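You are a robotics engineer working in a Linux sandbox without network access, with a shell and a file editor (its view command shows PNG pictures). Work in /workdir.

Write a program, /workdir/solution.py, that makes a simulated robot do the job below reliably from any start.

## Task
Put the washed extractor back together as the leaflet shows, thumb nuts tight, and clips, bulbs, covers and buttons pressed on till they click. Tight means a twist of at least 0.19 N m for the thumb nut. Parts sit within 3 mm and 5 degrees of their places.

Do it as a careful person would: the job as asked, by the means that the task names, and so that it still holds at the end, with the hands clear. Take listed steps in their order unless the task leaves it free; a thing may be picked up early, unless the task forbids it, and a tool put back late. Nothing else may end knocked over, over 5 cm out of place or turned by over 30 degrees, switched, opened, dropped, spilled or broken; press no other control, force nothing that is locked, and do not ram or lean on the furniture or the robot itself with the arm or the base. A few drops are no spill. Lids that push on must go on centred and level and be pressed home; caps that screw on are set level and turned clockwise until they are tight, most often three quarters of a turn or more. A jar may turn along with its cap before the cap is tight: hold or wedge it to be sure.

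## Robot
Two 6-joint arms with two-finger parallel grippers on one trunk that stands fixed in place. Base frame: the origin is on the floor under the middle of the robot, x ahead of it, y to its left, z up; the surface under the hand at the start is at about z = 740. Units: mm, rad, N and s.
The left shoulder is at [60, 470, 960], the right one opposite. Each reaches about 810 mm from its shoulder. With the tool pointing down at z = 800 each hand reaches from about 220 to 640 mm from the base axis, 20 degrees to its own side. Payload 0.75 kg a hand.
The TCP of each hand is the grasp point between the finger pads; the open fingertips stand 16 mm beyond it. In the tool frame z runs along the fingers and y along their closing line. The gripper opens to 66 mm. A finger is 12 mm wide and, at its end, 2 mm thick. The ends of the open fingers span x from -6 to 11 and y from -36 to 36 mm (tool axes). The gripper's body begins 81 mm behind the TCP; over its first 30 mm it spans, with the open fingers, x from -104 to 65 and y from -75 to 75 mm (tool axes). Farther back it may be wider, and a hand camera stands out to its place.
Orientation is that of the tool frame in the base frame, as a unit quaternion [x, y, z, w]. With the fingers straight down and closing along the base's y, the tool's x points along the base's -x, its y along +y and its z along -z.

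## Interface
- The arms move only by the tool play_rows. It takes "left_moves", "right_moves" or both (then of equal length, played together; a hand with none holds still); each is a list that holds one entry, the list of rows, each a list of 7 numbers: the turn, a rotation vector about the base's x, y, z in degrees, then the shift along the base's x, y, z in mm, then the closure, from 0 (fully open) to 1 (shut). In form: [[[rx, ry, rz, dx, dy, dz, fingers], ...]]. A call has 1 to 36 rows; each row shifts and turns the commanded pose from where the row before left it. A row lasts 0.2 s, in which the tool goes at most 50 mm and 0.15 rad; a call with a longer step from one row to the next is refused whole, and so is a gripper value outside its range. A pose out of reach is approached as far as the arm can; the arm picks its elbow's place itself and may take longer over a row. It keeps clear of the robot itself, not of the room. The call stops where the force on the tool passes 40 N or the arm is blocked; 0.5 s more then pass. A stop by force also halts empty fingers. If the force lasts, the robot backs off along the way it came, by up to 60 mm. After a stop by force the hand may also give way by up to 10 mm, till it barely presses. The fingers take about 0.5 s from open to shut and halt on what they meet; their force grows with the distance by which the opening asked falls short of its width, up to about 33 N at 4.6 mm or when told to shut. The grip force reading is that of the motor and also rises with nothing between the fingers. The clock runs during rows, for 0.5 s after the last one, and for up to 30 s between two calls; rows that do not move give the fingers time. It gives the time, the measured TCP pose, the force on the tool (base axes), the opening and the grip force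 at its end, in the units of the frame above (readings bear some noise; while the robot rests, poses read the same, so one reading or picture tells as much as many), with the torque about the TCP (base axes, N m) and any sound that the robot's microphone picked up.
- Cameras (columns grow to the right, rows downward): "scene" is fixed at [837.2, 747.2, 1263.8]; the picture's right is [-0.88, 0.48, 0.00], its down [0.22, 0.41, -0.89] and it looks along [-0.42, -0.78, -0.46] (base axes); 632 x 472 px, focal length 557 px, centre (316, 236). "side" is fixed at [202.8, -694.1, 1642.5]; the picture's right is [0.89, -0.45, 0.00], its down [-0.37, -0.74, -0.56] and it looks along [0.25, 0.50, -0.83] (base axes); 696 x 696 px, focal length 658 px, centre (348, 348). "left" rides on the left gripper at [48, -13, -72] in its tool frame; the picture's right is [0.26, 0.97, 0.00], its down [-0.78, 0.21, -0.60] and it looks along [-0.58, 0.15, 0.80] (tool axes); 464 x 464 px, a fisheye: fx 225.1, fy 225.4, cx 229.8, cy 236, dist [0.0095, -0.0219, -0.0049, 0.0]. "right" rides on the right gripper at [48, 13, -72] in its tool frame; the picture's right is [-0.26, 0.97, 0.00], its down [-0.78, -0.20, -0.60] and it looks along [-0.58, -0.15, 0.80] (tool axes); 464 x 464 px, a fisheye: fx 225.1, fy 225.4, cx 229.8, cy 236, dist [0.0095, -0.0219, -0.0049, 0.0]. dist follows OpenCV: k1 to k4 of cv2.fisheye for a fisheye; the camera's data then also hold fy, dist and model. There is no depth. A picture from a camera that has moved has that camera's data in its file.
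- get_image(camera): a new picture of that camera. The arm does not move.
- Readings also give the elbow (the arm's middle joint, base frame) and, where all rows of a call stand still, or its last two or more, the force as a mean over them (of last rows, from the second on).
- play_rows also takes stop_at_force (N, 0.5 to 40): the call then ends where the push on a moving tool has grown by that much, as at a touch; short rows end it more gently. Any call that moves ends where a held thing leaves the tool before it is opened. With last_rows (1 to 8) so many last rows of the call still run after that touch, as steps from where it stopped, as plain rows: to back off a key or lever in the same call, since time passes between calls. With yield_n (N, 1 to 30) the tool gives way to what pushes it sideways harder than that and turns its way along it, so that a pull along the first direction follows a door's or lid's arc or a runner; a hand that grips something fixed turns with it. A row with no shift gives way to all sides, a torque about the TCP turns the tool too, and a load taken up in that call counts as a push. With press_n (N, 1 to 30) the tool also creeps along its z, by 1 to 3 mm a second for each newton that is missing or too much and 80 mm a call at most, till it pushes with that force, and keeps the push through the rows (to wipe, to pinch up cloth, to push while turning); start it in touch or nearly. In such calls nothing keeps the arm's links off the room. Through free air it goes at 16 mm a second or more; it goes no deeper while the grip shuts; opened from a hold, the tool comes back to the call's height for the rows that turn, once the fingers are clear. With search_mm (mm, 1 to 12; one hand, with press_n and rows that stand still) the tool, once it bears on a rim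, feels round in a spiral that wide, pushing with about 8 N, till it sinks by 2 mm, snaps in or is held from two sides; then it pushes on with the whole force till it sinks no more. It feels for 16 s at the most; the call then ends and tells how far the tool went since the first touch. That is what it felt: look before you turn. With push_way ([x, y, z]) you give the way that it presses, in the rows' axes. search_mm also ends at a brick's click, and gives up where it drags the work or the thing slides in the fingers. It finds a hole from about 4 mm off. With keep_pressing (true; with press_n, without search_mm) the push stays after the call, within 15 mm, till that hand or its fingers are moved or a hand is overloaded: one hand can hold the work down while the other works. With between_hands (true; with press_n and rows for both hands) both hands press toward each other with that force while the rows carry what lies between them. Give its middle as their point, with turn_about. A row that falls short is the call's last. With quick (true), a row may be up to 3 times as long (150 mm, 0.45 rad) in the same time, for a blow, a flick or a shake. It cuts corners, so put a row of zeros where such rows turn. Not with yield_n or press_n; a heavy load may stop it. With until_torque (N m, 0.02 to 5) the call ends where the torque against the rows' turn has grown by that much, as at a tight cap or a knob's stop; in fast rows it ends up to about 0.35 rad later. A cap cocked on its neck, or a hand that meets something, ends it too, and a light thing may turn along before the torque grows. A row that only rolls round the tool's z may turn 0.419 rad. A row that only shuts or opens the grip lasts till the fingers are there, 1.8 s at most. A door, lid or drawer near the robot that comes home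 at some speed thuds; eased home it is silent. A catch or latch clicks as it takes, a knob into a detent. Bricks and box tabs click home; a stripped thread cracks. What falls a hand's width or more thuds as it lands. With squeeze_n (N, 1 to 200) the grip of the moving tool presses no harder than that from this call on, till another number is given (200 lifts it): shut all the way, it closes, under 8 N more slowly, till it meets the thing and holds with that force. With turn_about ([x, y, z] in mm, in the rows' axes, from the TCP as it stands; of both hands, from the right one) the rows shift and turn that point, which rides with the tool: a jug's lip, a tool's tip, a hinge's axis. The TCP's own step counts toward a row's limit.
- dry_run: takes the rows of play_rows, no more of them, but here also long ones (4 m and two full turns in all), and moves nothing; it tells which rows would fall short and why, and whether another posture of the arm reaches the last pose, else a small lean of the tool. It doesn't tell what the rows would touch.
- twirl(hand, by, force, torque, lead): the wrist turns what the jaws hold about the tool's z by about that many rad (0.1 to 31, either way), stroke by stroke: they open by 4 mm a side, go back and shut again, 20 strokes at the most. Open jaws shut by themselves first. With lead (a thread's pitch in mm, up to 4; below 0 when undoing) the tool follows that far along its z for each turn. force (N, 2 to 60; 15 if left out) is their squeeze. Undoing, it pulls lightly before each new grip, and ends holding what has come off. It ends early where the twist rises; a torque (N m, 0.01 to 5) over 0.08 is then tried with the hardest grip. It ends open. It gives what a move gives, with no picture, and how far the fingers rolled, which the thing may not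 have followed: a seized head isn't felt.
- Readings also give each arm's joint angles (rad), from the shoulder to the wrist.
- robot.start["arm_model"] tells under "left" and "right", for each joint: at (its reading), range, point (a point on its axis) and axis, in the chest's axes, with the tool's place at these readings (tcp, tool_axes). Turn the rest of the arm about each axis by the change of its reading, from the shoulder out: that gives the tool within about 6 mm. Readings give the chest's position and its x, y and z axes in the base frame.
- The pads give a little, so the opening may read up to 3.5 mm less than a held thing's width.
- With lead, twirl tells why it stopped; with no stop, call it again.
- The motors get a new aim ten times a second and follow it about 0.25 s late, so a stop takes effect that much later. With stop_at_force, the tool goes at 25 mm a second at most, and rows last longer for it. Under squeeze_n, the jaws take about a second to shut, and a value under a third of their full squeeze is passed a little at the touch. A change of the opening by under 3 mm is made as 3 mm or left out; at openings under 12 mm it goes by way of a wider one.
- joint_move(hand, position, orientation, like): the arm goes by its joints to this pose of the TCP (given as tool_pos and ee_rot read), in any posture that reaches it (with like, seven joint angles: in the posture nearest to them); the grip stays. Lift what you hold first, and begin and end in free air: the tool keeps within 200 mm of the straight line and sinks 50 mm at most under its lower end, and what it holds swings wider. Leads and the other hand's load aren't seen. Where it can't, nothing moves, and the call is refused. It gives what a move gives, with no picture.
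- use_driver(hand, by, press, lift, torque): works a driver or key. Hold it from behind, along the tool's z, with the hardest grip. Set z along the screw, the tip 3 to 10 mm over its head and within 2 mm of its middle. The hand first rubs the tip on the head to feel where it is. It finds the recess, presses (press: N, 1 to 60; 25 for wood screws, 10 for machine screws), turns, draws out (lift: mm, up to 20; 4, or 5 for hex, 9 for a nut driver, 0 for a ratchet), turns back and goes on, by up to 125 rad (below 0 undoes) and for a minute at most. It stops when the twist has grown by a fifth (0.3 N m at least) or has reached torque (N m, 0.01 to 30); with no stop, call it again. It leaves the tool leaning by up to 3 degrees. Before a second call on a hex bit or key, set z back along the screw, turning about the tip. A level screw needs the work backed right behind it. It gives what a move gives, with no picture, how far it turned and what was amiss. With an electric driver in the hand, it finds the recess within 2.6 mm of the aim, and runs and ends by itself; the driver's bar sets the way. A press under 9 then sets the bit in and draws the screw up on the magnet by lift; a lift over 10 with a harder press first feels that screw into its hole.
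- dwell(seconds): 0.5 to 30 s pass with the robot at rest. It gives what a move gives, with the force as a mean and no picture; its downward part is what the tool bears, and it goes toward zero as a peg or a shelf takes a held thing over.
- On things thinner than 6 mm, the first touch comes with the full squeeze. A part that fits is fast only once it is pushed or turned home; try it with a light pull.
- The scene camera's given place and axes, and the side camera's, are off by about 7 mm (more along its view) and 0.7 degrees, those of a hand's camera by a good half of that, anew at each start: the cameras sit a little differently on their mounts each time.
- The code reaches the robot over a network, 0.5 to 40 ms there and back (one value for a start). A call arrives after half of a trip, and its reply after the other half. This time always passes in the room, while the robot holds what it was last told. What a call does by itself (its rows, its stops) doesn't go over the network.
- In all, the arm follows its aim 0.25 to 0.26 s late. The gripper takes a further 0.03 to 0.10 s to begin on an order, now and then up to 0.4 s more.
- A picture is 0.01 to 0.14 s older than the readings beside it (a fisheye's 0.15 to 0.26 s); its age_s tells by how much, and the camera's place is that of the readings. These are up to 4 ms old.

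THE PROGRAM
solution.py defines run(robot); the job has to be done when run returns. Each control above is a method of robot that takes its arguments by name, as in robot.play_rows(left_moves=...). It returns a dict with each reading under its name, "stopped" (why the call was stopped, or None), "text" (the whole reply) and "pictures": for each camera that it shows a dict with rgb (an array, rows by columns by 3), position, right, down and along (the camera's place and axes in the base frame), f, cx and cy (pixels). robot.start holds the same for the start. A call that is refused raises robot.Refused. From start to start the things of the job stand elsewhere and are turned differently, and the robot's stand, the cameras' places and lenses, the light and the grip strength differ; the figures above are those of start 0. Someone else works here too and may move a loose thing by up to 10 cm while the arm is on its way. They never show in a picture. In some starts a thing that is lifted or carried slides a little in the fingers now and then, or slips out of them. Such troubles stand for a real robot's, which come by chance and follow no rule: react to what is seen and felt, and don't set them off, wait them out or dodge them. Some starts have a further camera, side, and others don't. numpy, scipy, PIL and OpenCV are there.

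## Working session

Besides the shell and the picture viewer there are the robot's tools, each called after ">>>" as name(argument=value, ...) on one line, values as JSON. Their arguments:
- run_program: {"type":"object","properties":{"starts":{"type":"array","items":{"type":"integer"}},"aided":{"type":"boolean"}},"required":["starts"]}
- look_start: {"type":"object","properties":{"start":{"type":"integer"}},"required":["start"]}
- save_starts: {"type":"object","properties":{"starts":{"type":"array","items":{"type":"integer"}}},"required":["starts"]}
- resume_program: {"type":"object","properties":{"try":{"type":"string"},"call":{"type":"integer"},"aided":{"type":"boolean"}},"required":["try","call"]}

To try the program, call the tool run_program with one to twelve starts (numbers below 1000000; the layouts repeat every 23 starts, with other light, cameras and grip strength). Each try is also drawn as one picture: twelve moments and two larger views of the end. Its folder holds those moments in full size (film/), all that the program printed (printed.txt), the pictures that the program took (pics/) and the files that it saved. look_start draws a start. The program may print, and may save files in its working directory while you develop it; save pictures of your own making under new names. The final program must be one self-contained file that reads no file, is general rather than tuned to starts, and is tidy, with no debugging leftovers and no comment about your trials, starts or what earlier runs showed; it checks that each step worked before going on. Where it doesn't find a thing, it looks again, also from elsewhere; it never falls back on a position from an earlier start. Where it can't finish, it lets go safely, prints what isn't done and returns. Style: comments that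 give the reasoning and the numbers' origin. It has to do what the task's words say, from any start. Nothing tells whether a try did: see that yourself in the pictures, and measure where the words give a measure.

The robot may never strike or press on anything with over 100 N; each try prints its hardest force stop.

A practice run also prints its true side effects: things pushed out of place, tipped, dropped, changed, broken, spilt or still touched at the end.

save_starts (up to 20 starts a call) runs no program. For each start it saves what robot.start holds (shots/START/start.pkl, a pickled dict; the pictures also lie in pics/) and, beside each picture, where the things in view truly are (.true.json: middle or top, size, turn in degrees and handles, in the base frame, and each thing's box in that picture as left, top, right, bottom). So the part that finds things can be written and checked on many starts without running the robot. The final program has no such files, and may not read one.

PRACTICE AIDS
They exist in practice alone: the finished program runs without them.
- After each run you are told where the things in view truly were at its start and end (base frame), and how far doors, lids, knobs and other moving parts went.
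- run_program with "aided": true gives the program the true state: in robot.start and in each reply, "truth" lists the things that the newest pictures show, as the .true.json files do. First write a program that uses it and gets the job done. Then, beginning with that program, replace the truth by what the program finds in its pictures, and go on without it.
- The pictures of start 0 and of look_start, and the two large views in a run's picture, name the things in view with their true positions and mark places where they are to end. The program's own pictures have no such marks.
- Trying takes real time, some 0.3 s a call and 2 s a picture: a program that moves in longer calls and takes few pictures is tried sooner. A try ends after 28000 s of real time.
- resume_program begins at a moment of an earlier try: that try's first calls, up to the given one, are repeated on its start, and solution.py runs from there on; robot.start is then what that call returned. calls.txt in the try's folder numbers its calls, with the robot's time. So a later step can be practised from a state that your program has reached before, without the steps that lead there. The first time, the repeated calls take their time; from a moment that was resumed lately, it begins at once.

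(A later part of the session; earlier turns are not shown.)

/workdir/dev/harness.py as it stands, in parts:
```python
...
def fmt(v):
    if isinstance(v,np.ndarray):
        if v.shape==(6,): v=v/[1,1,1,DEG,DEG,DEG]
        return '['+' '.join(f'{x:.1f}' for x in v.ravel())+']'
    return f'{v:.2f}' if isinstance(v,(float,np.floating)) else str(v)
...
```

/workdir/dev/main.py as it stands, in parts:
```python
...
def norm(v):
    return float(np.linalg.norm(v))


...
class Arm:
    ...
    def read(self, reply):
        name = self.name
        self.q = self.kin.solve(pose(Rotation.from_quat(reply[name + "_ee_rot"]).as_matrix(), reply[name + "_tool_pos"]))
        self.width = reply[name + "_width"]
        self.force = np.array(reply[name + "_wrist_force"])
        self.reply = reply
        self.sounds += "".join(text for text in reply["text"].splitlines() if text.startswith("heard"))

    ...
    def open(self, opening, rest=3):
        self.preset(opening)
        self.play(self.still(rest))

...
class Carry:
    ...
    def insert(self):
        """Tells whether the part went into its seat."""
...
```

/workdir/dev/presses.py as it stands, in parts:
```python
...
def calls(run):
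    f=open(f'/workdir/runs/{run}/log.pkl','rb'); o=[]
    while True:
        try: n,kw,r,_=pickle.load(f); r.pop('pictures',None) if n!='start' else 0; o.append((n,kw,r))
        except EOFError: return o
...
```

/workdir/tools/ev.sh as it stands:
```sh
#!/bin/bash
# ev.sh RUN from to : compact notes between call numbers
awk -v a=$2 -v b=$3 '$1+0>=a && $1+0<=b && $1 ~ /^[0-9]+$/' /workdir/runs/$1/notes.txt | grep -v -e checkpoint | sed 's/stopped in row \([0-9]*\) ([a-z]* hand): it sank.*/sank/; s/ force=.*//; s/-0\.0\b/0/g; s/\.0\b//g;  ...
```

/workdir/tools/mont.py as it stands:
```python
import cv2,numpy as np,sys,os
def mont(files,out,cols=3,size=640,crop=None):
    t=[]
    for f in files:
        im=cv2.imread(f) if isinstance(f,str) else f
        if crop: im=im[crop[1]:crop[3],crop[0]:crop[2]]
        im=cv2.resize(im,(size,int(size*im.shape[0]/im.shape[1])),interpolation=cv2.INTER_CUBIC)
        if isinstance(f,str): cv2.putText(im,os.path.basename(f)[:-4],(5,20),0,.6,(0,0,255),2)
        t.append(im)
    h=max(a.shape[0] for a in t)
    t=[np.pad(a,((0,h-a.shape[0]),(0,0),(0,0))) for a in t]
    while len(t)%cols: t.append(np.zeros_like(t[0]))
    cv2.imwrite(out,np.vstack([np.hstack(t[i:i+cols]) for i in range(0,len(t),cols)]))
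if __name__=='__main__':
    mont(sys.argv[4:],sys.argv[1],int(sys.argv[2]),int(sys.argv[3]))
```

```bash
cd /workdir; cat > /tmp/sl.py <<'E'
import sys; sys.path.insert(0,'/workdir/dev')
from presses import *
for d in sorted(glob.glob('/workdir/runs/01[456]_*')):
    run=os.path.basename(d); L=calls(run); N=open(d+'/notes.txt').read().split('\n')
    ng=sum(' grip ' in l for l in N); out=[]
    for i,(n,kw,r) in enumerate(L):
        if n=='play_rows' and 'left the tool' in r['text']:
            s='left' if 'left_moves' in kw else 'right'
            j=i
            while j>0 and not (L[j][0]=='play_rows' and 'squeeze_n' in L[j][1]): j-=1
            mv=[l for l in N if ' MOVE ' in l and int(l.split()[0])<=i][-1].split('at=')[0].split('MOVE')[1]
            last=[l.split()[3] for l in N if l and l.split()[0].isdigit() and int(l.split()[0])==j and len(l.split())>3]
            out.append(f"   {i} {mv} {last} dt={r['time_s']-L[j][2]['time_s']:.1f} calls={i-j} d={fmt(np.array(r[s+'_tool_pos'])-L[j][2][s+'_tool_pos'])}")
    sl=[l.split('slid=')[1].split(']')[0] for l in N if ' sight ' in l and 'slid=' in l]
    sl=np.array([[float(x) for x in s[1:].split()] for s in sl]) if sl else np.zeros((1,6))
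    print(run,'grips',ng,'slid>2.5mm',int((np.linalg.norm(sl[:,:3],axis=1)>2.5).sum()),'of',len(sl)); print('\n'.join(out)) if out else 0
E
python3 /tmp/sl.py; python3 tools/mont.py v/m1.png 2 600 runs/016_start59/o/1436_search.jpg runs/016_start59/o/1440_search.jpg
```

```text
014_start12 grips 26 slid>2.5mm 7 of 46
   268  charcoal filter  [] dt=6.5 calls=5 d=[47.3 36.0 66.0]
014_start13 grips 28 slid>2.5mm 7 of 50
014_start14 grips 34 slid>2.5mm 6 of 44
   215  charcoal filter  [] dt=10.6 calls=5 d=[39.8 -42.4 47.2]
   441  bulb  ['grip'] dt=29.8 calls=20 d=[-231.2 -157.9 36.6]
   492  bulb  ['grip'] dt=20.5 calls=11 d=[-16.9 84.2 59.0]
014_start15 grips 23 slid>2.5mm 3 of 37
014_start16 grips 26 slid>2.5mm 12 of 55
014_start17 grips 19 slid>2.5mm 1 of 17
014_start18 grips 60 slid>2.5mm 11 of 61
014_start19 grips 27 slid>2.5mm 6 of 48
   231  charcoal filter  [] dt=10.3 calls=5 d=[27.3 -30.2 46.8]
014_start20 grips 28 slid>2.5mm 7 of 64
   262  charcoal filter  [] dt=6.7 calls=5 d=[20.7 -27.6 37.0]
014_start21 grips 26 slid>2.5mm 6 of 45
   232  charcoal filter  [] dt=9.8 calls=5 d=[18.8 -14.8 54.0]
014_start22 grips 57 slid>2.5mm 19 of 107
014_start31 grips 47 slid>2.5mm 24 of 109
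015_start12 grips 33 slid>2.5mm 11 of 94
   702  thumb nut  [] dt=1.8 calls=1 d=[2.8 12.5 -5.3]
   709  thumb nut  [] dt=1.6 calls=1 d=[2.4 11.5 -4.5]
   716  thumb nut  [] dt=1.3 calls=1 d=[-0.2 8.5 -3.0]
   723  thumb nut  [] dt=1.6 calls=1 d=[1.6 11.7 -5.9]
   729  thumb nut  [] dt=1.7 calls=1 d=[-3.6 0.9 -6.3]
   736  thumb nut  [] dt=1.0 calls=1 d=[-6.0 -4.7 -4.7]
   1139  thumb nut  [] dt=2.4 calls=1 d=[6.1 -11.8 -10.1]
   1145  thumb nut  [] dt=2.5 calls=1 d=[5.4 -15.0 -9.2]
015_start22 grips 32 slid>2.5mm 3 of 54
   1788  yellow button  ['grip'] dt=15.7 calls=18 d=[84.5 52.9 8.2]
015_start3 grips 24 slid>2.5mm 6 of 60
015_start4 grips 26 slid>2.5mm 2 of 63
   813  thumb nut  [] dt=3.3 calls=1 d=[-21.2 -22.5 -3.6]
   827  thumb nut  [] dt=3.3 calls=1 d=[-16.1 -19.9 -2.2]
   841  thumb nut  [] dt=3.2 calls=1 d=[-14.9 -19.4 -1.6]
   848  thumb nut  [] dt=3.1 calls=1 d=[-15.2 -19.3 -2.4]
   862  thumb nut  [] dt=2.2 calls=1 d=[-19.9 -21.3 -3.4]
   868  thumb nut  [] dt=2.1 calls=1 d=[-7.3 -11.3 2.1]
   888  thumb nut  [] dt=1.5 calls=1 d=[-2.9 -9.2 3.9]
   895  thumb nut  [] dt=1.5 calls=1 d=[-1.0 -6.7 3.6]
   909  thumb nut  [] dt=2.2 calls=1 d=[-5.4 -12.0 2.3]
   916  thumb nut  [] dt=1.7 calls=1 d=[-2.3 -10.7 4.8]
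   923  thumb nut  [] dt=1.5 calls=1 d=[-10.1 -15.5 3.6]
   944  thumb nut  [] dt=2.0 calls=1 d=[-15.6 -17.0 3.8]
015_start8 grips 36 slid>2.5mm 16 of 91
015_start9 grips 37 slid>2.5mm 5 of 79
016_start46 grips 36 slid>2.5mm 13 of 86
016_start52 grips 26 slid>2.5mm 1 of 56
016_start54 grips 27 slid>2.5mm 5 of 60
   1458  yellow button  ['grip'] dt=9.0 calls=12 d=[22.5 48.9 15.9]
016_start55 grips 33 slid>2.5mm 5 of 64
016_start56 grips 22 slid>2.5mm 1 of 54
016_start58 grips 27 slid>2.5mm 9 of 58
016_start59 grips 30 slid>2.5mm 7 of 64
   457  thumb nut  ['grip'] dt=1.9 calls=1 d=[0.6 -0.2 25.4]
   639  thumb nut  [] dt=2.4 calls=1 d=[-15.3 -10.8 -0.4]
   689  thumb nut  [] dt=2.7 calls=1 d=[-16.9 -9.4 -0.7]
   1432  grease filter  ['grip'] dt=4.3 calls=2 d=[-124.9 230.4 108.5]
016_start60 grips 30 slid>2.5mm 7 of 62
   106  impeller  ['grip'] dt=1.7 calls=1 d=[1.4 -1.6 28.4]
016_start63 grips 31 slid>2.5mm 4 of 59
016_start65 grips 29 slid>2.5mm 3 of 60
016_start66 grips 26 slid>2.5mm 10 of 66
   747  thumb nut  ['grip'] dt=3.1 calls=2 d=[35.2 42.9 116.9]
016_start68 grips 29 slid>2.5mm 0 of 50
   1865  yellow button  ['grip'] dt=15.9 calls=20 d=[115.3 -23.0 9.7]
```

View /workdir/v/m1.png

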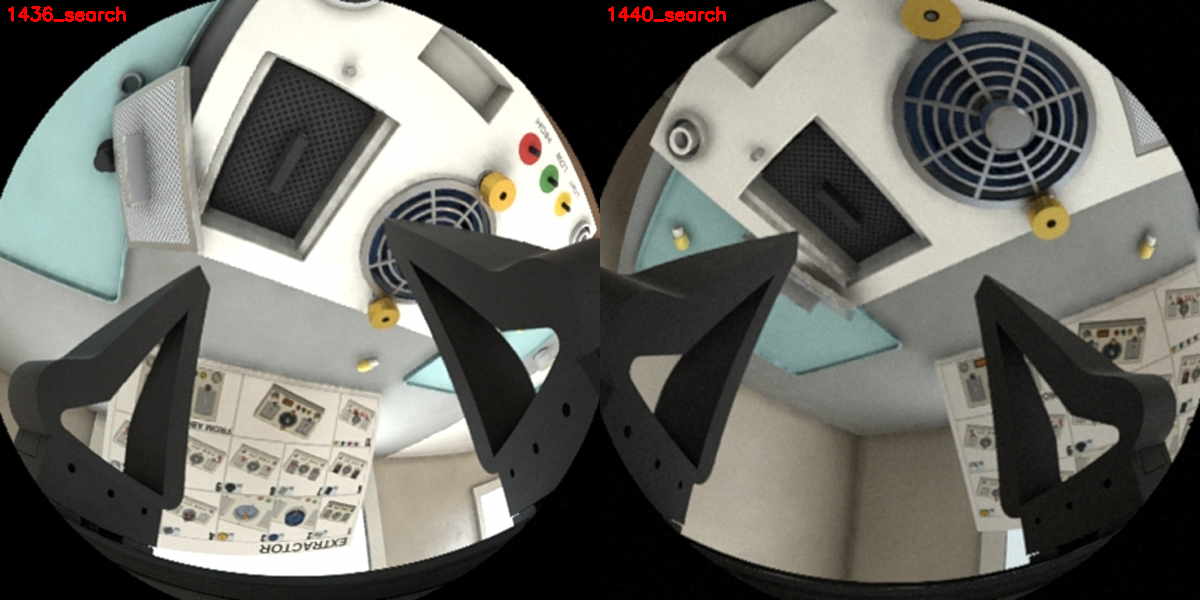

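```bash
cd /workdir; bash tools/ev.sh 016_start46 912 1160 | grep -v " body " | cut -c1-150
```

```text
912 r TIGHT turned=0.42 firm=0 misses=6 z=3.14
912 FAILED a nut doesn't get tight
912 r MOVE charcoal at=[577.1 -407.7 744] tilts=[0 0] cost=35.27 to=seat
915 r find charcoal merit=0.96 moved=[-26.2 67 0.5 0 0.1 0.8]
915 - SETBACK why=the charcoal has moved
915 r MOVE charcoal at=[510.1 -434 744.5] tilts=[0 0] cost=35.17 to=seat
918 r find charcoal merit=1.00 moved=[0.2 -0.1 0.3 0 0 0.1]
921 r find charcoal merit=1.00 moved=[0 -0.1 1.1 -0.2 0 -0.1]
923 r grip off=[-0.4 0.1 0.5 0 0.4 0.3] missed=0.63 width=6.90 want=8
927 r sight charcoal held=0.62 slid=[-0.2 -0.1 -0.2 0 -0.4 0.1] w=6.90
930 r sight charcoal held=0.68 slid=[-0.1 0.5 -0.8 0.1 0.5 0.3] w=6.90
935 r offered at=[0.3 -0.8 1.8] bias=[0 0 0]
936 lower[0.3 -0.7 -4.6]
938 r sight charcoal held=0.64 slid=[-0.1 -0.1 -0.1 0 0.5 0.1] w=6.90
939 lower[0.7 0 -10.7][-0.7 0.3 -14.7][-0.5 0.3 -24.7][0.3 -0.1 -31.3]
944 r sight charcoal held=0.77 slid=[0.7 -0.3 0.9 -0.1 1.4 0.3] w=6.90
948 r inspect charcoal at=[0.1 -1.4 2.2] want=-32.50 sup=0.92 n=147 true=[512,-264,771] y-90 t0
948 l MOVE charcoal at=[572.6 253.1 743.3] tilts=[0 0] cost=240.30 to=[300 -10 740]
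952 l find charcoal merit=1.00 moved=[-0.3 0.6 0.7 0 0 0]
956 l find charcoal merit=0.85 moved=[-0.1 0 1.4 0 0 0]
958 l grip off=[-0.1 0.2 1.9 0.5 0.9 0] missed=1.56 width=6.90 want=8
962 l sight charcoal held=0.42 slid=[-0.3 0.2 0.1 0 1.6 -0.2] w=6.90
965 l rest off=[-1.6 0.7 -0.6 0.5 0 0.2] lean=[0 -1.6 0.2]
967 r MOVE charcoal at=[301.5 -10.8 740] tilts=[-20 -20] cost=144.95 to=seat
971 r find charcoal merit=0.96 moved=[4.8 2.2 0.3 0 0 -0.8]
974 r find charcoal merit=0.93 moved=[0.3 -0.2 0.7 0 0 -0.1]
977 r grip off=[0.4 -1.3 0.9 0.6 0.5 0.2] missed=1.09 width=6.90 want=8
982 r sight charcoal held=0.70 slid=[-0.2 -0.1 -0.4 0 -0.8 0.2] w=6.90
987 r sight charcoal held=0.75 slid=[-0.1 -0.1 -0.3 0 0.3 0] w=6.90
988 r offered at=[0.4 0.1 2.8] bias=[0 0 0]
989 lower[-0.6 0.5 -1][-0.7 0.3 -6.4]
992 r sight charcoal held=0.62 slid=[2.9 0 -0.4 -0.2 -2 0] w=6.90
993 lower[0.3 2.6 -5.6][2.4 1.6 -13.5][2.3 1.5 -21.6][0 1.4 -28.2][-0.2 1.9 -30.4]
998 > the right: [0.4, 0.3, -0.7]
999 r searched at=[-0.3 1.9 -30.6]
1000 lower[-0.1 1.9 -30.7][0 2 -30.8]
1003 r sight charcoal held=0.69 slid=[-0.9 1.4 -1.6 0.1 0.7 -0.1] w=6.90
1009 r sight charcoal held=0.68 slid=[-2.1 0.5 -2.1 0 1.2 0.2] w=6.90
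1010 r offered at=[-0.4 -0.6 2.6] bias=[0 0 0]
1011 lower[-0.6 0.1 -2.8][-0.6 0.4 -4.4]
1014 r sight charcoal held=0.66 slid=[1.3 0.2 -8.2 0.1 -0.5 0.1] w=6.90
1015 lower[-0.8 -1.4 3.8][-1.2 -1 3.7]
1017 > the right: [-2.6, -5.4, -14.3] | sank
1017 r searched at=[4.6 -3.6 -10.5]
1018 lower[2.2 -1 -12.5][1.9 -0.6 -18.6][1.3 -0.7 -20.4]
1022 r sight charcoal held=0.82 slid=[-0.8 -0.6 8.7 0.1 -0.7 -0.3] w=6.90
1027 r sight charcoal held=0.75 slid=[-0.2 -1.1 2.7 -0.2 0.5 0.1] w=6.90
1032 r offered at=[2 -0.1 1.8] bias=[0 0 0]
1033 lower[-0.5 -0.6 -2.9][0.7 0.6 -7.3]
1036 r sight charcoal held=0.81 slid=[1.3 1 -1.4 0.1 0.8 0.2] w=6.90
1037 lower[1.1 0.3 -9.7][1.2 0.2 -16.1][1.4 1.9 -26.5][1.2 2.3 -29.4][1.2 2.8 -29.7][1.1 3.1 -29.8]
1043 > the right: [-2.4, 0, -0.2]
1044 r searched at=[1.7 -0.1 -29.9]
1045 lower[1.9 0 -30.1][1.7 0.1 -30.3]
1048 r sight charcoal held=0.76 slid=[0.4 0.2 -0.2 0 1.1 -0.2] w=6.90
1054 r sight charcoal held=0.75 slid=[-0.5 -1 1.3 0 -1.2 0] w=6.90
1059 r offered at=[1.3 0.1 2.6] bias=[0 0 0]
1060 lower[-0.6 -1.1 1.9][0 0 -2.2][-0.6 0.4 -4.8]
1064 r sight charcoal held=0.78 slid=[0.9 1.2 -1.5 0.1 1.4 0.2] w=6.90
1065 lower[2.1 2.1 -9.5][2.4 0.8 -16][1.9 1.7 -25.5][1.6 2.6 -28.7][1.5 2.8 -28.9][1.4 2.9 -29.5]
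1071 > the right: [-2.5, -0.1, -0.1]
1072 r searched at=[2 0.3 -29.4]
1073 lower[2 0.5 -29.5][1.9 0.6 -29.6]
1076 r sight charcoal held=0.72 slid=[0.2 0.1 0 -0.1 0.7 -0.3] w=6.90
1080 r sight charcoal held=0.66 slid=[-1.6 -1.7 1.7 -0.1 0 0.3] w=6.90
1083 r rest off=[1.1 0.7 -0.7 -0.3 0 -0.1] lean=[-0.6 -1.8 -0.5]
1085 - SETBACK why=the charcoal doesn't go in
1085 r MOVE charcoal at=[303.8 -4.6 741] tilts=[27 27] cost=151.09 to=seat
1088 r find charcoal merit=0.98 moved=[-3.2 -0.1 -0.9 -0.2 0 -0.2]
1091 r find charcoal merit=0.80 moved=[0.2 0.1 0.3 0.1 0 0.1]
1093 r grip off=[0.4 0.2 -0.3 -0.1 0 -0.3] missed=0.92 width=6.90 want=8
1097 r sight charcoal held=0.56 slid=[0.6 -0.1 -1.2 0.1 0 0.3] w=6.90
1100 r sight charcoal held=0.57 slid=[5 0.9 -3.8 0 0 -0.1] w=6.90
1101 r offered at=[-0.5 -0.2 4] bias=[0 0 0]
1102 lower[-0.6 0.8 1.4][-0.7 1 1.2][-1.3 1.2 -1.3][-0.7 0 -5]
1107 r sight charcoal held=0.38 slid=[0.8 -0.7 0.4 -0.2 -2.5 -0.6] w=6.90
1111 r sight charcoal held=0.51 slid=[4.1 0 -3 0 -10.7 -0.4] w=6.90
1113 > right hand out of reach, approached as far as the arm can: row 2 (row 2: joint 2 at its end (1 is at the shoulder); short by 12 mm and 0.017 ra
1115 > right hand out of reach, approached as far as the arm can: row 1 (row 1: joint 2 at its end (1 is at the shoulder); short by 4 mm and 0.017 rad
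1116 > right hand out of reach, approached as far as the arm can: row 1 (row 1: joint 2 at its end (1 is at the shoulder); short by 10 mm and 0.017 ra
1116 r offered at=[7.3 -12.4 -1.6] bias=[-1.5 0 0]
1117 > right hand out of reach, approached as far as the arm can: row 1 (row 1: joint 2 at its end (1 is at the shoulder); short by 12 mm and 0.017 ra
1117 lower[7.6 -12.5 -1.8][7.5 -11.8 -1.8]
1120 r sight charcoal held=0.52 slid=[-9.8 -0.2 4.7 0 4.1 0] w=6.90
1124 r sight charcoal held=0.32 slid=[2 0.7 -7.7 0.1 15.2 -0.2] w=7.20
1127 r rest off=[-4.9 -3.9 -5.4 0.6 -0.8 -0.4] lean=[0 0 0]
1129 - SETBACK why=the charcoal doesn't go in
1129 r MOVE red button at=[288.7 -69.7 739.7] tilts=[-0.1 0] cost=90.30 to=[340 -400 744]
1132 r find red button merit=0.61 moved=[-11.1 -4.1 0.3 0 -0.1 0]
1135 r find red button merit=0.62 moved=[0.1 -0.1 0.3 0 0 0]
1137 r grip off=[0.3 0.2 -0.5 0.4 -0.2 0] missed=0.93 width=18.90 want=20
1141 r sight red button held=0.74 slid=[8.4 0.2 -8.1 0.1 -18.9 0] w=18.90
1145 > stopped in row 2 (right hand): the force on the tool passed its limit at 50 N (the readings are from after the stop)
1145 r rest off=[2 -0.6 -6.3 -0.5 0.4 0.2] lean=[-0.1 18.9 0]
1147 r MOVE green button at=[328.1 -124.4 739.8] tilts=[0 0] cost=90.70 to=[370 -400 744]
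1150 r find green button merit=0.92 moved=[1.7 0.3 -0.3 0 0 0]
1153 r find green button merit=0.88 moved=[0.1 0.6 -0.5 0 0 0]
1156 > stopped in row 2 (right hand): the force on the tool passed its limit at 49 N (the readings are from after the stop)
1156 r grip off=[2.4 8.7 -6.8 -0.3 0.3 -0.3] missed=11.34 width=33.60 want=20
1158 - SETBACK why=no good grip on the green button
1158 r MOVE green button at=[330 -123.5 738.9] tilts=[0 0] cost=91.89 to=[370 -400 744]
```

```bash
cd /workdir; bash tools/ev.sh 016_start46 1158 1700 | grep -E "MOVE|SETB|FAIL|SLIDE|slid off|AGAIN|> " | cut -c1-130; bash tools/ev.sh 016_start46 1590 1640 | grep -v " body " | cut -c1-150 | head -50
```

```text
1158 - SETBACK why=no good grip on the green button
1158 r MOVE green button at=[330 -123.5 738.9] tilts=[0 0] cost=91.89 to=[370 -400 744]
1175 l MOVE charcoal at=[303 -2.4 740.4] tilts=[0.1 0] cost=324.63 to=[380 200 744]
1194 r MOVE lamp cover at=[315.5 -275.5 739.7] tilts=[-0.1 0] cost=90.93 to=[460 -440 744]
1212 - SLIDE shift=[-99.1 13.1 0]
1248 - slid off=[-110.1 2.6 0.6] yaw=-87.88
1248 l MOVE charcoal at=[380.8 199 744] tilts=[8 8] cost=94.01 to=seat
1279 > the left: [-2.9, 3.8, -24.4] | sank
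1285 r MOVE grease at=[578.2 -521.8 743.4] tilts=[-0.2 0] cost=29.78 to=seat
1313 l MOVE grease at=[577 140.3 743.5] tilts=[15 15] cost=102.79 to=seat
1346 r MOVE clip at=[273.4 -405.6 740] tilts=[0 0] cost=27.51 to=seat
1368 > heard: snap
1373 l MOVE clip at=[376.7 377.4 739.9] tilts=[0 0.1] cost=38.19 to=seat
1401 > heard: snap
1406 l MOVE bulb at=[501 374.4 748.1] tilts=[-30 60] cost=284.05 to=[310 350 740]
1423 l MOVE bulb at=[309.7 350.1 740] tilts=[0 0.1] cost=16.42 to=seat
1447 > heard: snap
1452 FAILED no bulb is in sight and in reach
1452 r MOVE lamp cover at=[459.5 -440.9 744] tilts=[0 0] cost=15.56 to=seat
1473 > heard: snap
1478 l MOVE lamp cover at=[352.7 97.9 743.9] tilts=[-0.1 0.1] cost=16.82 to=seat
1502 > heard: snap
1507 l MOVE grease cup at=[463.4 262.7 744.2] tilts=[-20 -20] cost=171.71 to=[340 -90 794.2]
1528 r MOVE grease cup at=[340 -91.4 794.2] tilts=[0 -0.1] cost=28.70 to=seat
1557 r MOVE red button at=[340.2 -400.4 744] tilts=[0 -0.1] cost=15.81 to=seat
1580 > the right: [0.1, -0.2, -0.1]
1596 > the right: [2.2, -0.1, -0.7]
1616 > the right: [6.7, -1.6, -5.5] | sank
1627 > the right: [5, -0.3, -3.3]
1639 - SETBACK why=the red button doesn't go in
1639 r MOVE red button at=[342.2 -400.5 743.8] tilts=[0 -0.1] cost=17.07 to=seat
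1663 > the right: [-0.4, -0.6, 0.2]
1678 > stopped in row 11 (right hand): the force on the tool passed its limit at 40 N (the readings are from after the stop)
1683 r AGAIN tilt=-0.11
1691 - SETBACK why=no good grip on the red button
1691 r MOVE red button at=[296.6 -131.2 795.1] tilts=[0 0] cost=19.49 to=seat
1697 - SETBACK why=the red button isn't where it was
1590 r offered at=[0.1 0.1 13.3] bias=[0 0 0]
1591 lower[0.1 -0.2 9.7][-1.4 1.4 8.3][-3.3 1.9 7.7][-3.2 2.7 7][-3.1 3.3 6.8]
1596 > the right: [2.2, -0.1, -0.7]
1597 r searched at=[-1.3 4.4 7]
1598 lower[0.4 3.7 7.9][0.8 3.8 7.8]
1605 r sight red button held=0.68 slid=[0.2 0.1 -0.5 0 0.2 0] w=18.60
1610 r offered at=[0.1 0.9 14.2] bias=[0 0 0]
1611 lower[1 0.2 9.7][-1 1.3 8.6][-3.5 2.9 7.4][-2.7 4 7.1][-2.5 4.6 6.1]
1616 > the right: [6.7, -1.6, -5.5] | sank
1616 r searched at=[0 10.7 0.5]
1620 r sight red button held=0.61 slid=[-1 -0.2 -0.8 -0.1 0.2 0] w=18.60
1621 r offered at=[0 0.1 15.1] bias=[0 0 0]
1622 lower[-0.4 0 9.9][-2.3 1.5 9.1][-2.8 2.8 7.9][-3.5 3.2 7.1][-3.9 3.8 6.7]
1627 > the right: [5, -0.3, -3.3]
1628 r searched at=[-2.4 7.1 4]
1629 lower[-2.2 6.6 5][-2.6 6.5 4.7]
1633 r sight red button held=0.65 slid=[-0.3 0 -0.5 0.1 0.2 0] w=18.60
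1637 r rest off=[-0.9 -0.5 0 -0.3 -0.5 0] lean=[0.3 -0.6 0]
1639 - SETBACK why=the red button doesn't go in
1639 r MOVE red button at=[342.2 -400.5 743.8] tilts=[0 -0.1] cost=17.07 to=seat
```

```bash
cd /workdir; bash tools/ev.sh 016_start46 1557 1592 | cut -c1-150; bash tools/ev.sh 016_start46 1640 1697 | cut -c1-170; ls runs/016_start46/o | awk -F_ '$1>1556 && $1<1700' | tr '\n' ' '; cd runs/016_start46/o; python3 /workdir/tools/mont.py /workdir/v/m1.png 2 700 15[67]*_sight.jpg 1605_sight.jpg 16[89]*_inspect.jpg
```

```text
1557 - body sup=0.96 n=374 off=[-0.3 0 -0.8 0.1 0.1 0]
1557 r inspect grease cup at=[-0.1 0.4 -0.5] want=-18.00 sup=0.76 n=104 true=[291,-207,790] y93 t0
1557 r MOVE red button at=[340.2 -400.4 744] tilts=[0 -0.1] cost=15.81 to=seat
1560 r find red button merit=0.66 moved=[0.4 0.3 0 0 -0.1 0]
1563 r find red button merit=0.58 moved=[-0.5 0.6 -0.2 0 0 0]
1566 r grip off=[-0.4 -0.4 -0.6 -0.3 -0.2 0.1] missed=0.91 width=18.90 want=20
1570 r sight red button held=0.55 slid=[0.4 -0.1 -0.2 0 0 0] w=18.60
1570 - body sup=1.00 n=353 off=[0.7 -0.5 -1 0.2 0 0]
1573 r sight red button held=0.54 slid=[0 0 -0.2 0 -0.1 0] w=18.60
1573 - body sup=0.99 n=305 off=[0.3 0 -1 0.2 0 0]
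1574 r offered at=[-0.3 -0.6 14.3] bias=[0 0 0]
1575 lower[0.4 -0.2 9][-0.4 0.9 8.7][-1.4 1.9 8.2][-3.1 4.1 6.3][-3 4.7 5.7]
1580 > the right: [0.1, -0.2, -0.1]
1581 r searched at=[-1.4 3.1 6.3]
1582 lower[-1.6 3 6.2][-2.8 3.3 4.9]
1588 r sight red button held=0.68 slid=[-1.2 0.4 -1.3 0.1 0.5 0] w=18.60
1588 - body sup=0.98 n=310 off=[-0.1 0.2 -1.1 0.3 0.1 0]
1590 r offered at=[0.1 0.1 13.3] bias=[0 0 0]
1591 lower[0.1 -0.2 9.7][-1.4 1.4 8.3]
1642 r find red button merit=0.51 moved=[0.6 -7.9 0.7 0 0 0]
1645 r find red button merit=0.57 moved=[-0.4 0.7 -0.1 0 0 0]
1648 r grip off=[0.3 0.6 0.5 -0.5 -0.2 0] missed=0.84 width=18.60 want=20
1652 r sight red button held=0.51 slid=[0.1 0.1 -0.5 -0.1 0.1 0] w=18.60
1652 - body sup=1.00 n=213 off=[-0.3 0.8 -1 0 0 0]
1655 r sight red button held=0.45 slid=[0.4 -0.2 -0.5 -0.1 -0.4 0] w=18.60
1655 - body sup=0.99 n=197 off=[-0.2 0.5 -0.5 0 0 0]
1656 r offered at=[0.6 -0.3 13.6] bias=[0 0 0]
1657 lower[-1 0.4 8.7][-1.6 1 8][-1.4 1 7.8][-2.8 1.7 5.3][-3.7 1.9 3.7][-3.9 1.7 3.6]
1663 > the right: [-0.4, -0.6, 0.2]
1664 r searched at=[-2.1 -0.7 4.3]
1665 lower[-2.2 -0.5 4][-2.7 0.7 3.6]
1671 r sight red button held=0.72 slid=[-6.6 0.2 2.2 0 -18.7 0] w=18.30
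1671 - body sup=0.97 n=198 off=[-0.1 0 -0.8 0 0 0]
1672 r offered at=[-0.2 -0.1 14.2] bias=[0 0 0]
1673 lower[3.5 -1.6 6][1.5 -1.1 2.9][1.9 -0.5 2.4]
1676 r pressed by=20 at=[8.7 0.2 -5.1] F=[-4.5 -12.4 23.2] w=18.00
1677 r pressed by=27 at=[10.7 1.3 -6.6] F=[-5.3 -10.1 34.2] w=18.00
1678 > stopped in row 11 (right hand): the force on the tool passed its limit at 40 N (the readings are from after the stop)
1678 r pressed by=33 at=[11.1 1.7 -7.6] F=[-1.4 -2.4 1.9] w=18.60
1679 r relaxed at=[11.3 1.9 -7.4] F=[-1.2 -2.6 1]
1683 - body sup=0.95 n=357 off=[-0.8 0.5 -0.8 0.1 0.1 -0.1]
1683 r inspect red button at=[2.5 -2.4 2.3] want=1.00 sup=0.57 n=70 true=
1683 r AGAIN tilt=-0.11
1686 - body sup=0.95 n=257 off=[0.5 -0.2 -0.9 0 0 0]
1686 r inspect red button at=[0.9 -1.7 -8.4] want=1.00 sup=0.34 n=70 true=
1689 r grip off=[0.9 0.1 -0.3 0.1 0.2 0] missed=1.17 width=5.70 want=20
1691 - SETBACK why=no good grip on the red button
1691 r MOVE red button at=[296.6 -131.2 795.1] tilts=[0 0] cost=19.49 to=seat
1694 r find red button merit=0.35 moved=[1.2 -5 0.2 0 0 0]
1697 r find red button merit=0.32 moved=[-0.4 -3.7 1.4 0 0 0]
1697 - SETBACK why=the red button isn't where it was
1557_inspect.jpg 1560_find.jpg 1563_find.jpg 1570_sight.jpg 1573_sight.jpg 1588_sight.jpg 1605_sight.jpg 1620_sight.jpg 1633_sight.jpg 1642_find.jpg 1645_find.jpg 1652_sight.jpg 1655_sight.jpg 1671_sight.jpg 1683_inspect.jpg 1686_inspect.jpg 1694_find.jpg 1697_find.jpg 
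```

View /workdir/v/m1.png

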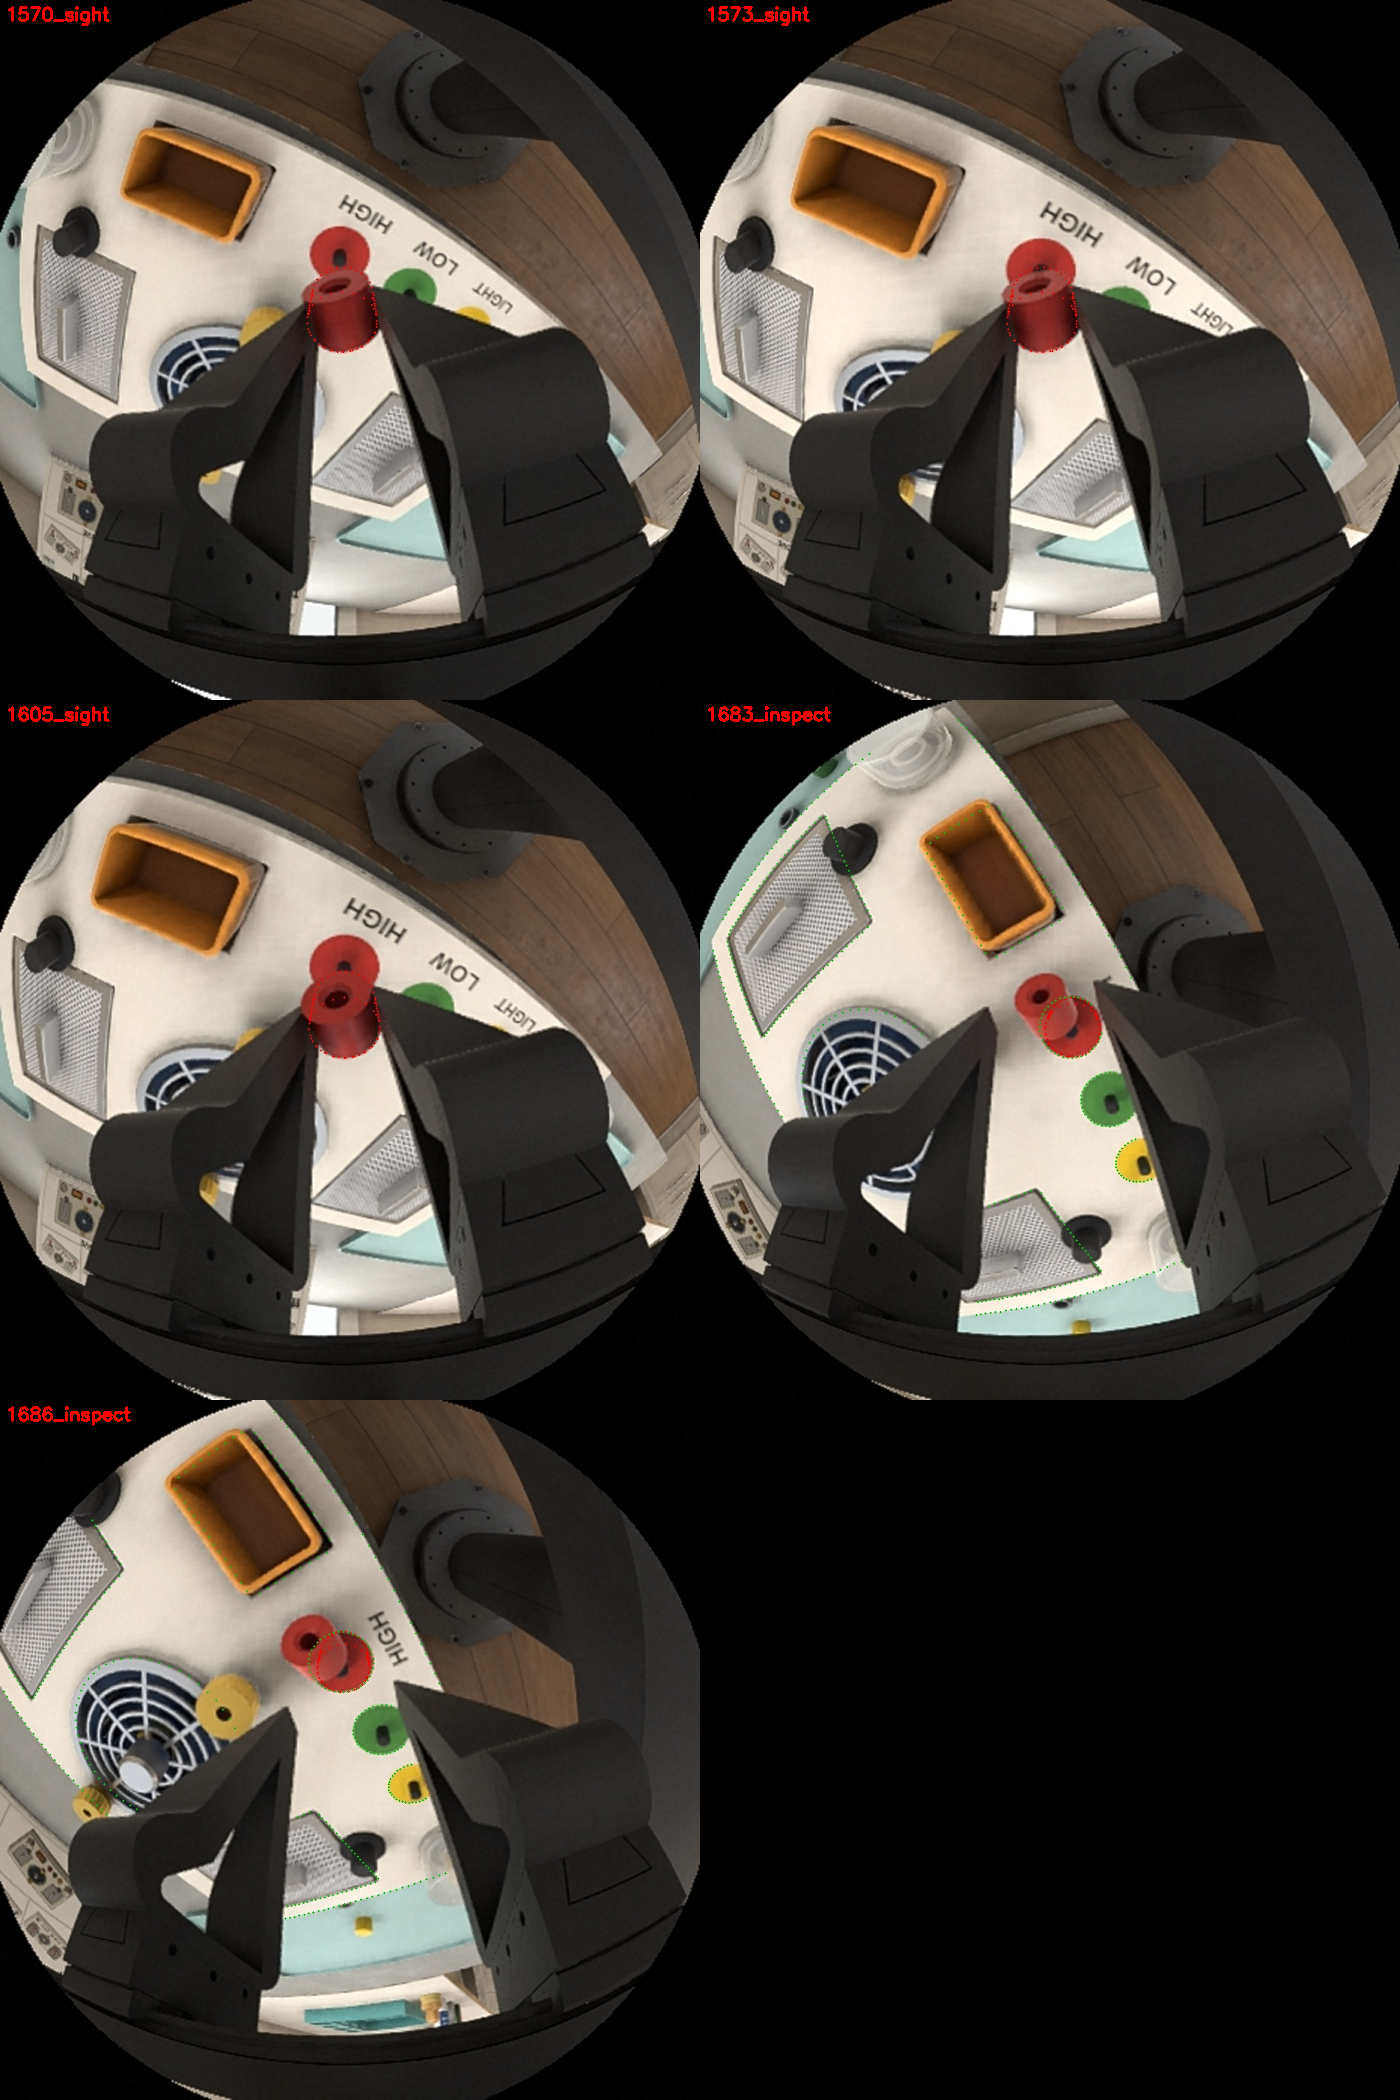

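```bash
cd /workdir; e(){ echo "== $*"; bash tools/ev.sh 016_start$1 $2 $3 | grep -v " body " | cut -c1-${4:-140}; }; e 55 94 135; e 58 1225 1290 170; e 63 1385 1425; e 55 1205 1240
```

```text
== 55 94 135
94 survey 19 [ 540. -145.] [('grease', [627, 138], 0.52)] []
94 r MOVE clip at=[335.7 38 739.9] tilts=[0 0] cost=189.11 to=[390 -120 740]
97 r find clip merit=0.93 moved=[-0.8 -1 0.2 0 0 0]
101 r find clip merit=0.86 moved=[-0.4 0.5 0.6 0 0 0]
106 r grip off=[1.6 -1.9 -0.5 0.2 0.3 0.3] missed=1.92 width=14.40 want=15.60
110 r sight clip held=0.83 slid=[2 0 -2.6 0.1 -10.1 0] w=14.40
113 > stopped in row 3 (right hand): the force on the tool passed its limit at 40 N (the readings are from after the stop)
114 r rest off=[2.2 1.4 -11.6 0.3 -0.1 0] lean=[-0.1 10.1 0]
116 l MOVE impeller at=[406.8 252.8 743.2] tilts=[0 0] cost=171.48 to=[330 -10 740]
120 l find impeller merit=0.99 moved=[-0.4 -0.1 -0.6 0 0 0]
123 l find impeller merit=1.00 moved=[-0.2 -0.5 0 0 0 0]
125 l grip off=[-0.2 -0.2 -0.9 -0.1 0.5 0] missed=1.07 width=20.90 want=22
129 l sight impeller held=0.97 slid=[0.5 0.1 -0.3 -0.1 -2.1 0] w=20.90
132 > stopped in row 3 (left hand): the force on the tool passed its limit at 42 N (the readings are from after the stop)
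133 l rest off=[-4.2 -2.6 -17.3 0.2 -1.2 -0.1] lean=[0.1 2.1 0]
135 r MOVE impeller at=[330.4 -15.7 740] tilts=[15 15] cost=78.32 to=seat
== 58 1225 1290 170
1227 l find clip merit=1.00 moved=[0.2 0.3 0.1 0 0 0]
1231 l find clip merit=0.83 moved=[-0.2 0.2 -0.1 -0.1 -0.1 0]
1236 l grip off=[0.4 -0.3 -0.4 0.9 0.3 -0.1] missed=0.67 width=14.80 want=15.60
1240 l sight clip held=0.69 slid=[0.3 -0.1 1.3 -0.1 -0.5 0] w=14.80
1243 l sight clip held=0.84 slid=[4 -0.2 -4.8 0 -16.7 0] w=14.80
1245 > left hand out of reach, approached as far as the arm can: row 2 (row 2: joint 2 at its end (1 is at the shoulder); short by 11 mm and 0.017 rad) | stopped in row 3
1245 l offered at=[6.3 11.6 76.3] bias=[0 0 0]
1246 lower[-6.1 -6.5 73.9][-4.1 -6.5 79.3]
1248 > left hand out of reach, approached as far as the arm can: row 1 (row 1: joint 2 at its end (1 is at the shoulder); short by 3 mm and 0.017 rad)
1248 lower[-4.8 -8 81.4][-7.8 -11 69][-3.7 -5.6 79.5]
1251 > the left: [-9.4, 7.2, -71.6] | sank
1251 l searched at=[-15.9 -22.6 8]
1255 l sight clip held=0.84 slid=[-0.5 -0.1 -0.2 -0.1 0 -0.1] w=14.80
1258 l rest off=[0.4 0.6 -3.4 0 0.1 -0.1] lean=[-0.6 17 -0.3]
1260 - SETBACK why=the clip doesn't go in
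1260 l MOVE clip at=[512 252 743.9] tilts=[0.1 0] cost=26.06 to=seat
1263 l find clip merit=0.92 moved=[1.4 -0.8 -0.1 0 0 0]
1266 l find clip merit=0.77 moved=[0 0.3 0 0 -0.1 0]
1271 l grip off=[2.2 -0.2 2.1 0.2 0.7 0.1] missed=2.29 width=14.80 want=15.60
1275 l sight clip held=0.77 slid=[4 -0.4 -3.4 -0.1 -18.4 0] w=14.40
1278 l sight clip held=0.78 slid=[0.2 0 -0.3 0 -0.2 0] w=14.40
1282 l rest off=[0.7 2 -3 0.5 0.5 -0.1] lean=[-0.2 17.9 -0.1]
1283 > stopped in row 2 (left hand): the force on the tool passed its limit at 40 N (the readings are from after the stop)
1284 - SETBACK why=the clip doesn't go in
1284 l MOVE clip at=[514.5 253.1 743.9] tilts=[0.3 0] cost=27.21 to=seat
1287 l find clip merit=0.89 moved=[1.2 -2.1 -0.1 0 0 0]
1290 l find clip merit=0.77 moved=[0 0 0 0 -0.1 0]
== 63 1385 1425
1387 r find lamp cover merit=0.88 moved=[-0.4 0.2 -0.6 0.1 -0.2 0]
1392 r grip off=[0.2 -0.6 0 -0.5 0 0] missed=1.90 width=41.10 want=43
1396 r sight lamp cover held=0.89 slid=[0.8 -0.1 -1.1 0 0.4 0] w=41.10
1399 r sight lamp cover held=0.80 slid=[0.1 0.1 -0.1 -0.3 -0.2 0] w=41.10
1400 r offered at=[-0.3 0 8.5] bias=[0 0 0]
1401 lower[-0.7 0.2 5.9][-2 1.2 3.7][-1.9 1.5 3][-1.9 1.7 3][-1.9 1.7 2.9]
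1406 > stopped in row 6 (right hand): the force on the tool passed its limit at 40 N (the readings are from after the stop)
1406 r pressed by=20 at=[-1.9 1.5 2.9] F=[-0.3 -0.1 1.7] w=40.80
1407 r pressed by=27 at=[-1.8 1.6 2.8] F=[0.8 0.4 33.7] w=40.80
1408 r pressed by=33 at=[-1.7 1.5 2.8] F=[-2.5 -2.3 36.9] w=40.80
1409 r relaxed at=[-1.9 1.3 2.8] F=[-1.3 -0.6 1.7]
1413 r inspect lamp cover at=[-0.1 -0.9 -0.7] want=1.00 sup=0.85 n=151 true=
1413 r AGAIN tilt=0.12
1416 r inspect lamp cover at=[-0.3 -0.3 -2] want=1.00 sup=0.76 n=150 true=
1419 r grip off=[-0.7 0.2 0.3 0.2 -0.4 0.1] missed=0.80 width=40.80 want=43
1420 > heard: snap
1420 r pressed by=20 at=[-0.4 -0.3 -0.4] F=[0.2 1.3 19.7] w=40.80
1421 r relaxed at=[-0.5 -0.4 -0.4] F=[-2.4 0.4 -2.2]
1425 r inspect lamp cover at=[-0.5 -0.9 -3.1] want=1.00 sup=0.78 n=123 true=
1425 l MOVE lamp cover at=[409.1 102.7 739.7] tilts=[0.3 0] cost=16.77 to=seat
== 55 1205 1240
1205 r find charcoal merit=0.92 moved=[0.1 0.4 0.7 -0.1 0 0]
1207 r grip off=[0 0.7 1.1 0.2 0.3 -0.2] missed=1.14 width=6.80 want=8
1211 r sight charcoal held=0.66 slid=[0.2 -0.2 -0.6 -0.1 -0.6 0.3] w=6.80
1214 r sight charcoal held=0.65 slid=[0 -0.1 -0.1 -0.1 0 0] w=6.80
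1215 r offered at=[0.2 0.1 4] bias=[0 0 0]
1216 lower[-0.3 0.9 -2][0.1 -0.2 -7.1]
1219 r sight charcoal held=0.66 slid=[-0.1 0.2 -0.5 -0.1 -0.2 0] w=6.80
1220 lower[-0.5 0.7 -11.7][-0.2 -0.3 -21.8][0 0.2 -31.2]
1224 r sight charcoal held=0.69 slid=[0.7 -0.2 0.3 0 -0.3 0] w=6.80
1228 r inspect charcoal at=[-1.1 -0.8 0.7] want=-32.50 sup=0.92 n=126 true=[574,-265,771] y-89 t0
1228 r MOVE clip at=[389.2 -119 740] tilts=[27 27] cost=268.08 to=[380 110 744]
1231 r find clip merit=0.40 moved=[-8.5 -0.9 0.2 0 -0.1 0]
1234 r find clip merit=0.00 moved=[-0.7 -0.2 0 0 0 0]
1234 - SETBACK why=the clip isn't where it was
1237 r search clip found=[('clip', [388, -113, 740], 0.96)]
1237 l MOVE lamp cover at=[374.8 -73.2 739.6] tilts=[15 15] cost=186.50 to=[430 110 744]
```

```bash
cd /workdir; grep -E "^(1245|1283) " runs/016_start58/notes.txt | cut -c1-400; bash tools/ev.sh 016_start58 1215 1226 | grep MOVE;  python3 dev/jt.py 016_start55 r 107 115;  python3 dev/jt.py 016_start55 l 126 134; python3 dev/jt.py 016_start58 l 1237 1252; python3 tools/mont.py v/m1.png 2 650 runs/016_start55/o/0110_sight.jpg runs/016_start55/o/0129_sight.jpg runs/016_start58/o/1240_sight.jpg runs/016_start58/o/1243_sight.jpg
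```

```text
1245 t1640    > left hand out of reach, approached as far as the arm can: row 2 (row 2: joint 2 at its end (1 is at the shoulder); short by 11.0 mm and 0.017 rad) | stopped in row 3 (left hand): the force on the tool passed its limit at 40 N (the readings are from after the stop)
1245 t1640 l offered  at=[6.3 11.6 76.3] bias=[0.0 0.0 0.0]
1283 t1687    > stopped in row 2 (left hand): the force on the tool passed its limit at 40 N (the readings are from after the stop)
1223 l MOVE clip at=[511.2 251.3 743.9] tilts=[0 0] cost=24.58 to=seat
107 n 3 w14 dc -0.29 -2.89 -1.03 | dq  0.02 -2.18 -0.42 | c-q  0.06 -0.86 -2.15  0.04  0.18 | [335.2 35.7 777.3]
108 n13 w14 dc -15.19 -18.84 41.58 | dq -15.02 -20.39 39.59 | c-q -0.11  0.69 -0.16  0.04 -1.12 | [389.4 -120.6 779.9]
111 n 3 w14 dc -1.23  8.72 -12.77 | dq -0.90  8.40 -11.70 | c-q -0.43  1.02 -1.30  0.06 -1.15 | [389.5 -118.4 761.8]
112 n 2 w14 dc  0.07  0.52  0.16 | dq -0.03 -0.10  0.17 | c-q -0.34  1.64 -1.31 -0.54 -1.45 | [389.7 -118.4 761.8]
113 n 3 w14 dc  0.34 -1.56  1.20 | dq  0.01  0.08 -0.12 | c-q -0.00  0.00  0.00  0.00  0.00 | [389.5 -118.6 761.7]
114 n 3 w14 dc -0.01  2.46 -0.20 | dq  0.11  0.00 -0.01 | c-q -0.13  2.45 -0.19 -0.11 -1.43 | [389.9 -118.5 761.6]
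115 n 3 w30 dc  0.00  0.00  0.00 | dq  1.05 -0.00  0.30 | c-q -1.18  2.45 -0.49 -0.16 -0.50 | [384.4 -111.3 759.9]
126 n 3 w21 dc -0.00 -4.78 -1.35 | dq -0.03 -3.06 -0.75 | c-q  0.05 -0.94 -0.33  0.44 -1.23 | [409.0 250.8 779.6]
127 n16 w21 dc 28.49 24.06 -44.80 | dq 28.65 22.84 -45.45 | c-q -0.11  0.28  0.33  0.21 -0.93 | [327.9 -12.1 785.5]
130 n 4 w21 dc -0.60  5.01 -5.16 | dq -0.00  4.13 -5.10 | c-q -0.70  1.15  0.21  0.42 -1.67 | [329.9 -14.9 770.2]
131 n 2 w21 dc -0.32  0.78  1.67 | dq -0.26 -0.06  0.15 | c-q -0.76  1.98  1.74 -0.09 -2.44 | [330.0 -15.1 770.0]
132 n 3 w21 dc  0.86 -2.08 -1.33 | dq  0.09 -0.10  0.41 | c-q  0.00  0.00  0.00 -0.00  0.00 | [330.3 -15.8 768.9]
133 n 3 w21 dc -0.38  2.86  0.60 | dq  0.02 -0.01  0.06 | c-q -0.41  2.87  0.53 -0.29 -0.85 | [330.4 -16.0 768.7]
134 n 3 w36 dc  0.00  0.00  0.00 | dq  0.00  0.03 -0.14 | c-q -0.41  2.84  0.67 -0.31 -1.21 | [330.0 -15.5 769.1]
1237 n 3 w15 dc -0.02 -2.69 -1.05 | dq -0.05 -2.61 -0.60 | c-q  0.84 -0.74 -3.80 -1.72  3.15 | [512.0 250.7 782.1]
1238 n 9 w15 dc 13.05  4.10 -16.83 | dq 13.46  1.75 -16.15 | c-q  0.43  1.61 -4.48 -1.07  3.61 | [475.9 133.7 844.0]
1241 n 4 w15 dc -0.13  1.09  1.10 | dq -0.01  1.63  0.10 | c-q  0.31  1.09 -3.57 -1.02  2.82 | [479.6 133.1 827.8]
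1244 n 5 w15 dc -1.28 25.36 -46.51 | dq -1.19 18.66 -42.41 | c-q  0.22  7.80 -7.75 -0.83  5.02 | [490.1 128.1 864.6]
1245 n 6 w15 dc -0.19 -7.42  4.61 | dq  0.03  0.38 -3.14 | c-q  0.00  0.00 -0.00  0.00  0.00 | [492.4 126.5 876.0]
1246 n 4 w15 dc  0.38  4.53 -4.61 | dq  0.02 -0.26  2.09 | c-q  0.36  4.79 -6.70  0.14  3.76 | [475.4 139.1 873.4]
1247 n 3 w15 dc  0.13  0.70  0.00 | dq  0.22 -0.23 -0.70 | c-q  0.27  5.72 -6.00  0.23  3.58 | [475.3 137.1 878.8]
1248 n 3 w15 dc -0.55  0.91  0.00 | dq -0.05  1.52 -3.34 | c-q -0.23  5.11 -2.66  0.05  1.97 | [473.9 137.8 880.9]
1249 n 3 w15 dc  0.07  0.84  0.00 | dq -0.03 -1.24  5.23 | c-q -0.13  7.19 -7.89 -0.04  4.67 | [471.2 140.9 868.4]
1250 n 4 w15 dc  0.10  0.67  0.00 | dq  0.04  0.97 -4.48 | c-q -0.07  6.89 -3.41  0.08  2.33 | [476.2 136.7 879.1]
1251 n 5 w15 dc  0.09 -7.61 20.08 | dq  0.02 -0.72 16.68 | c-q  0.00  0.00  0.00  0.00  0.00 | [460.3 149.1 807.3]
1252 n 2 w15 dc -0.00 -2.09 -0.76 | dq -0.03 -0.99 -0.65 | c-q  0.02 -1.10 -0.11 -0.09  0.23 | [461.0 148.4 820.4]
```

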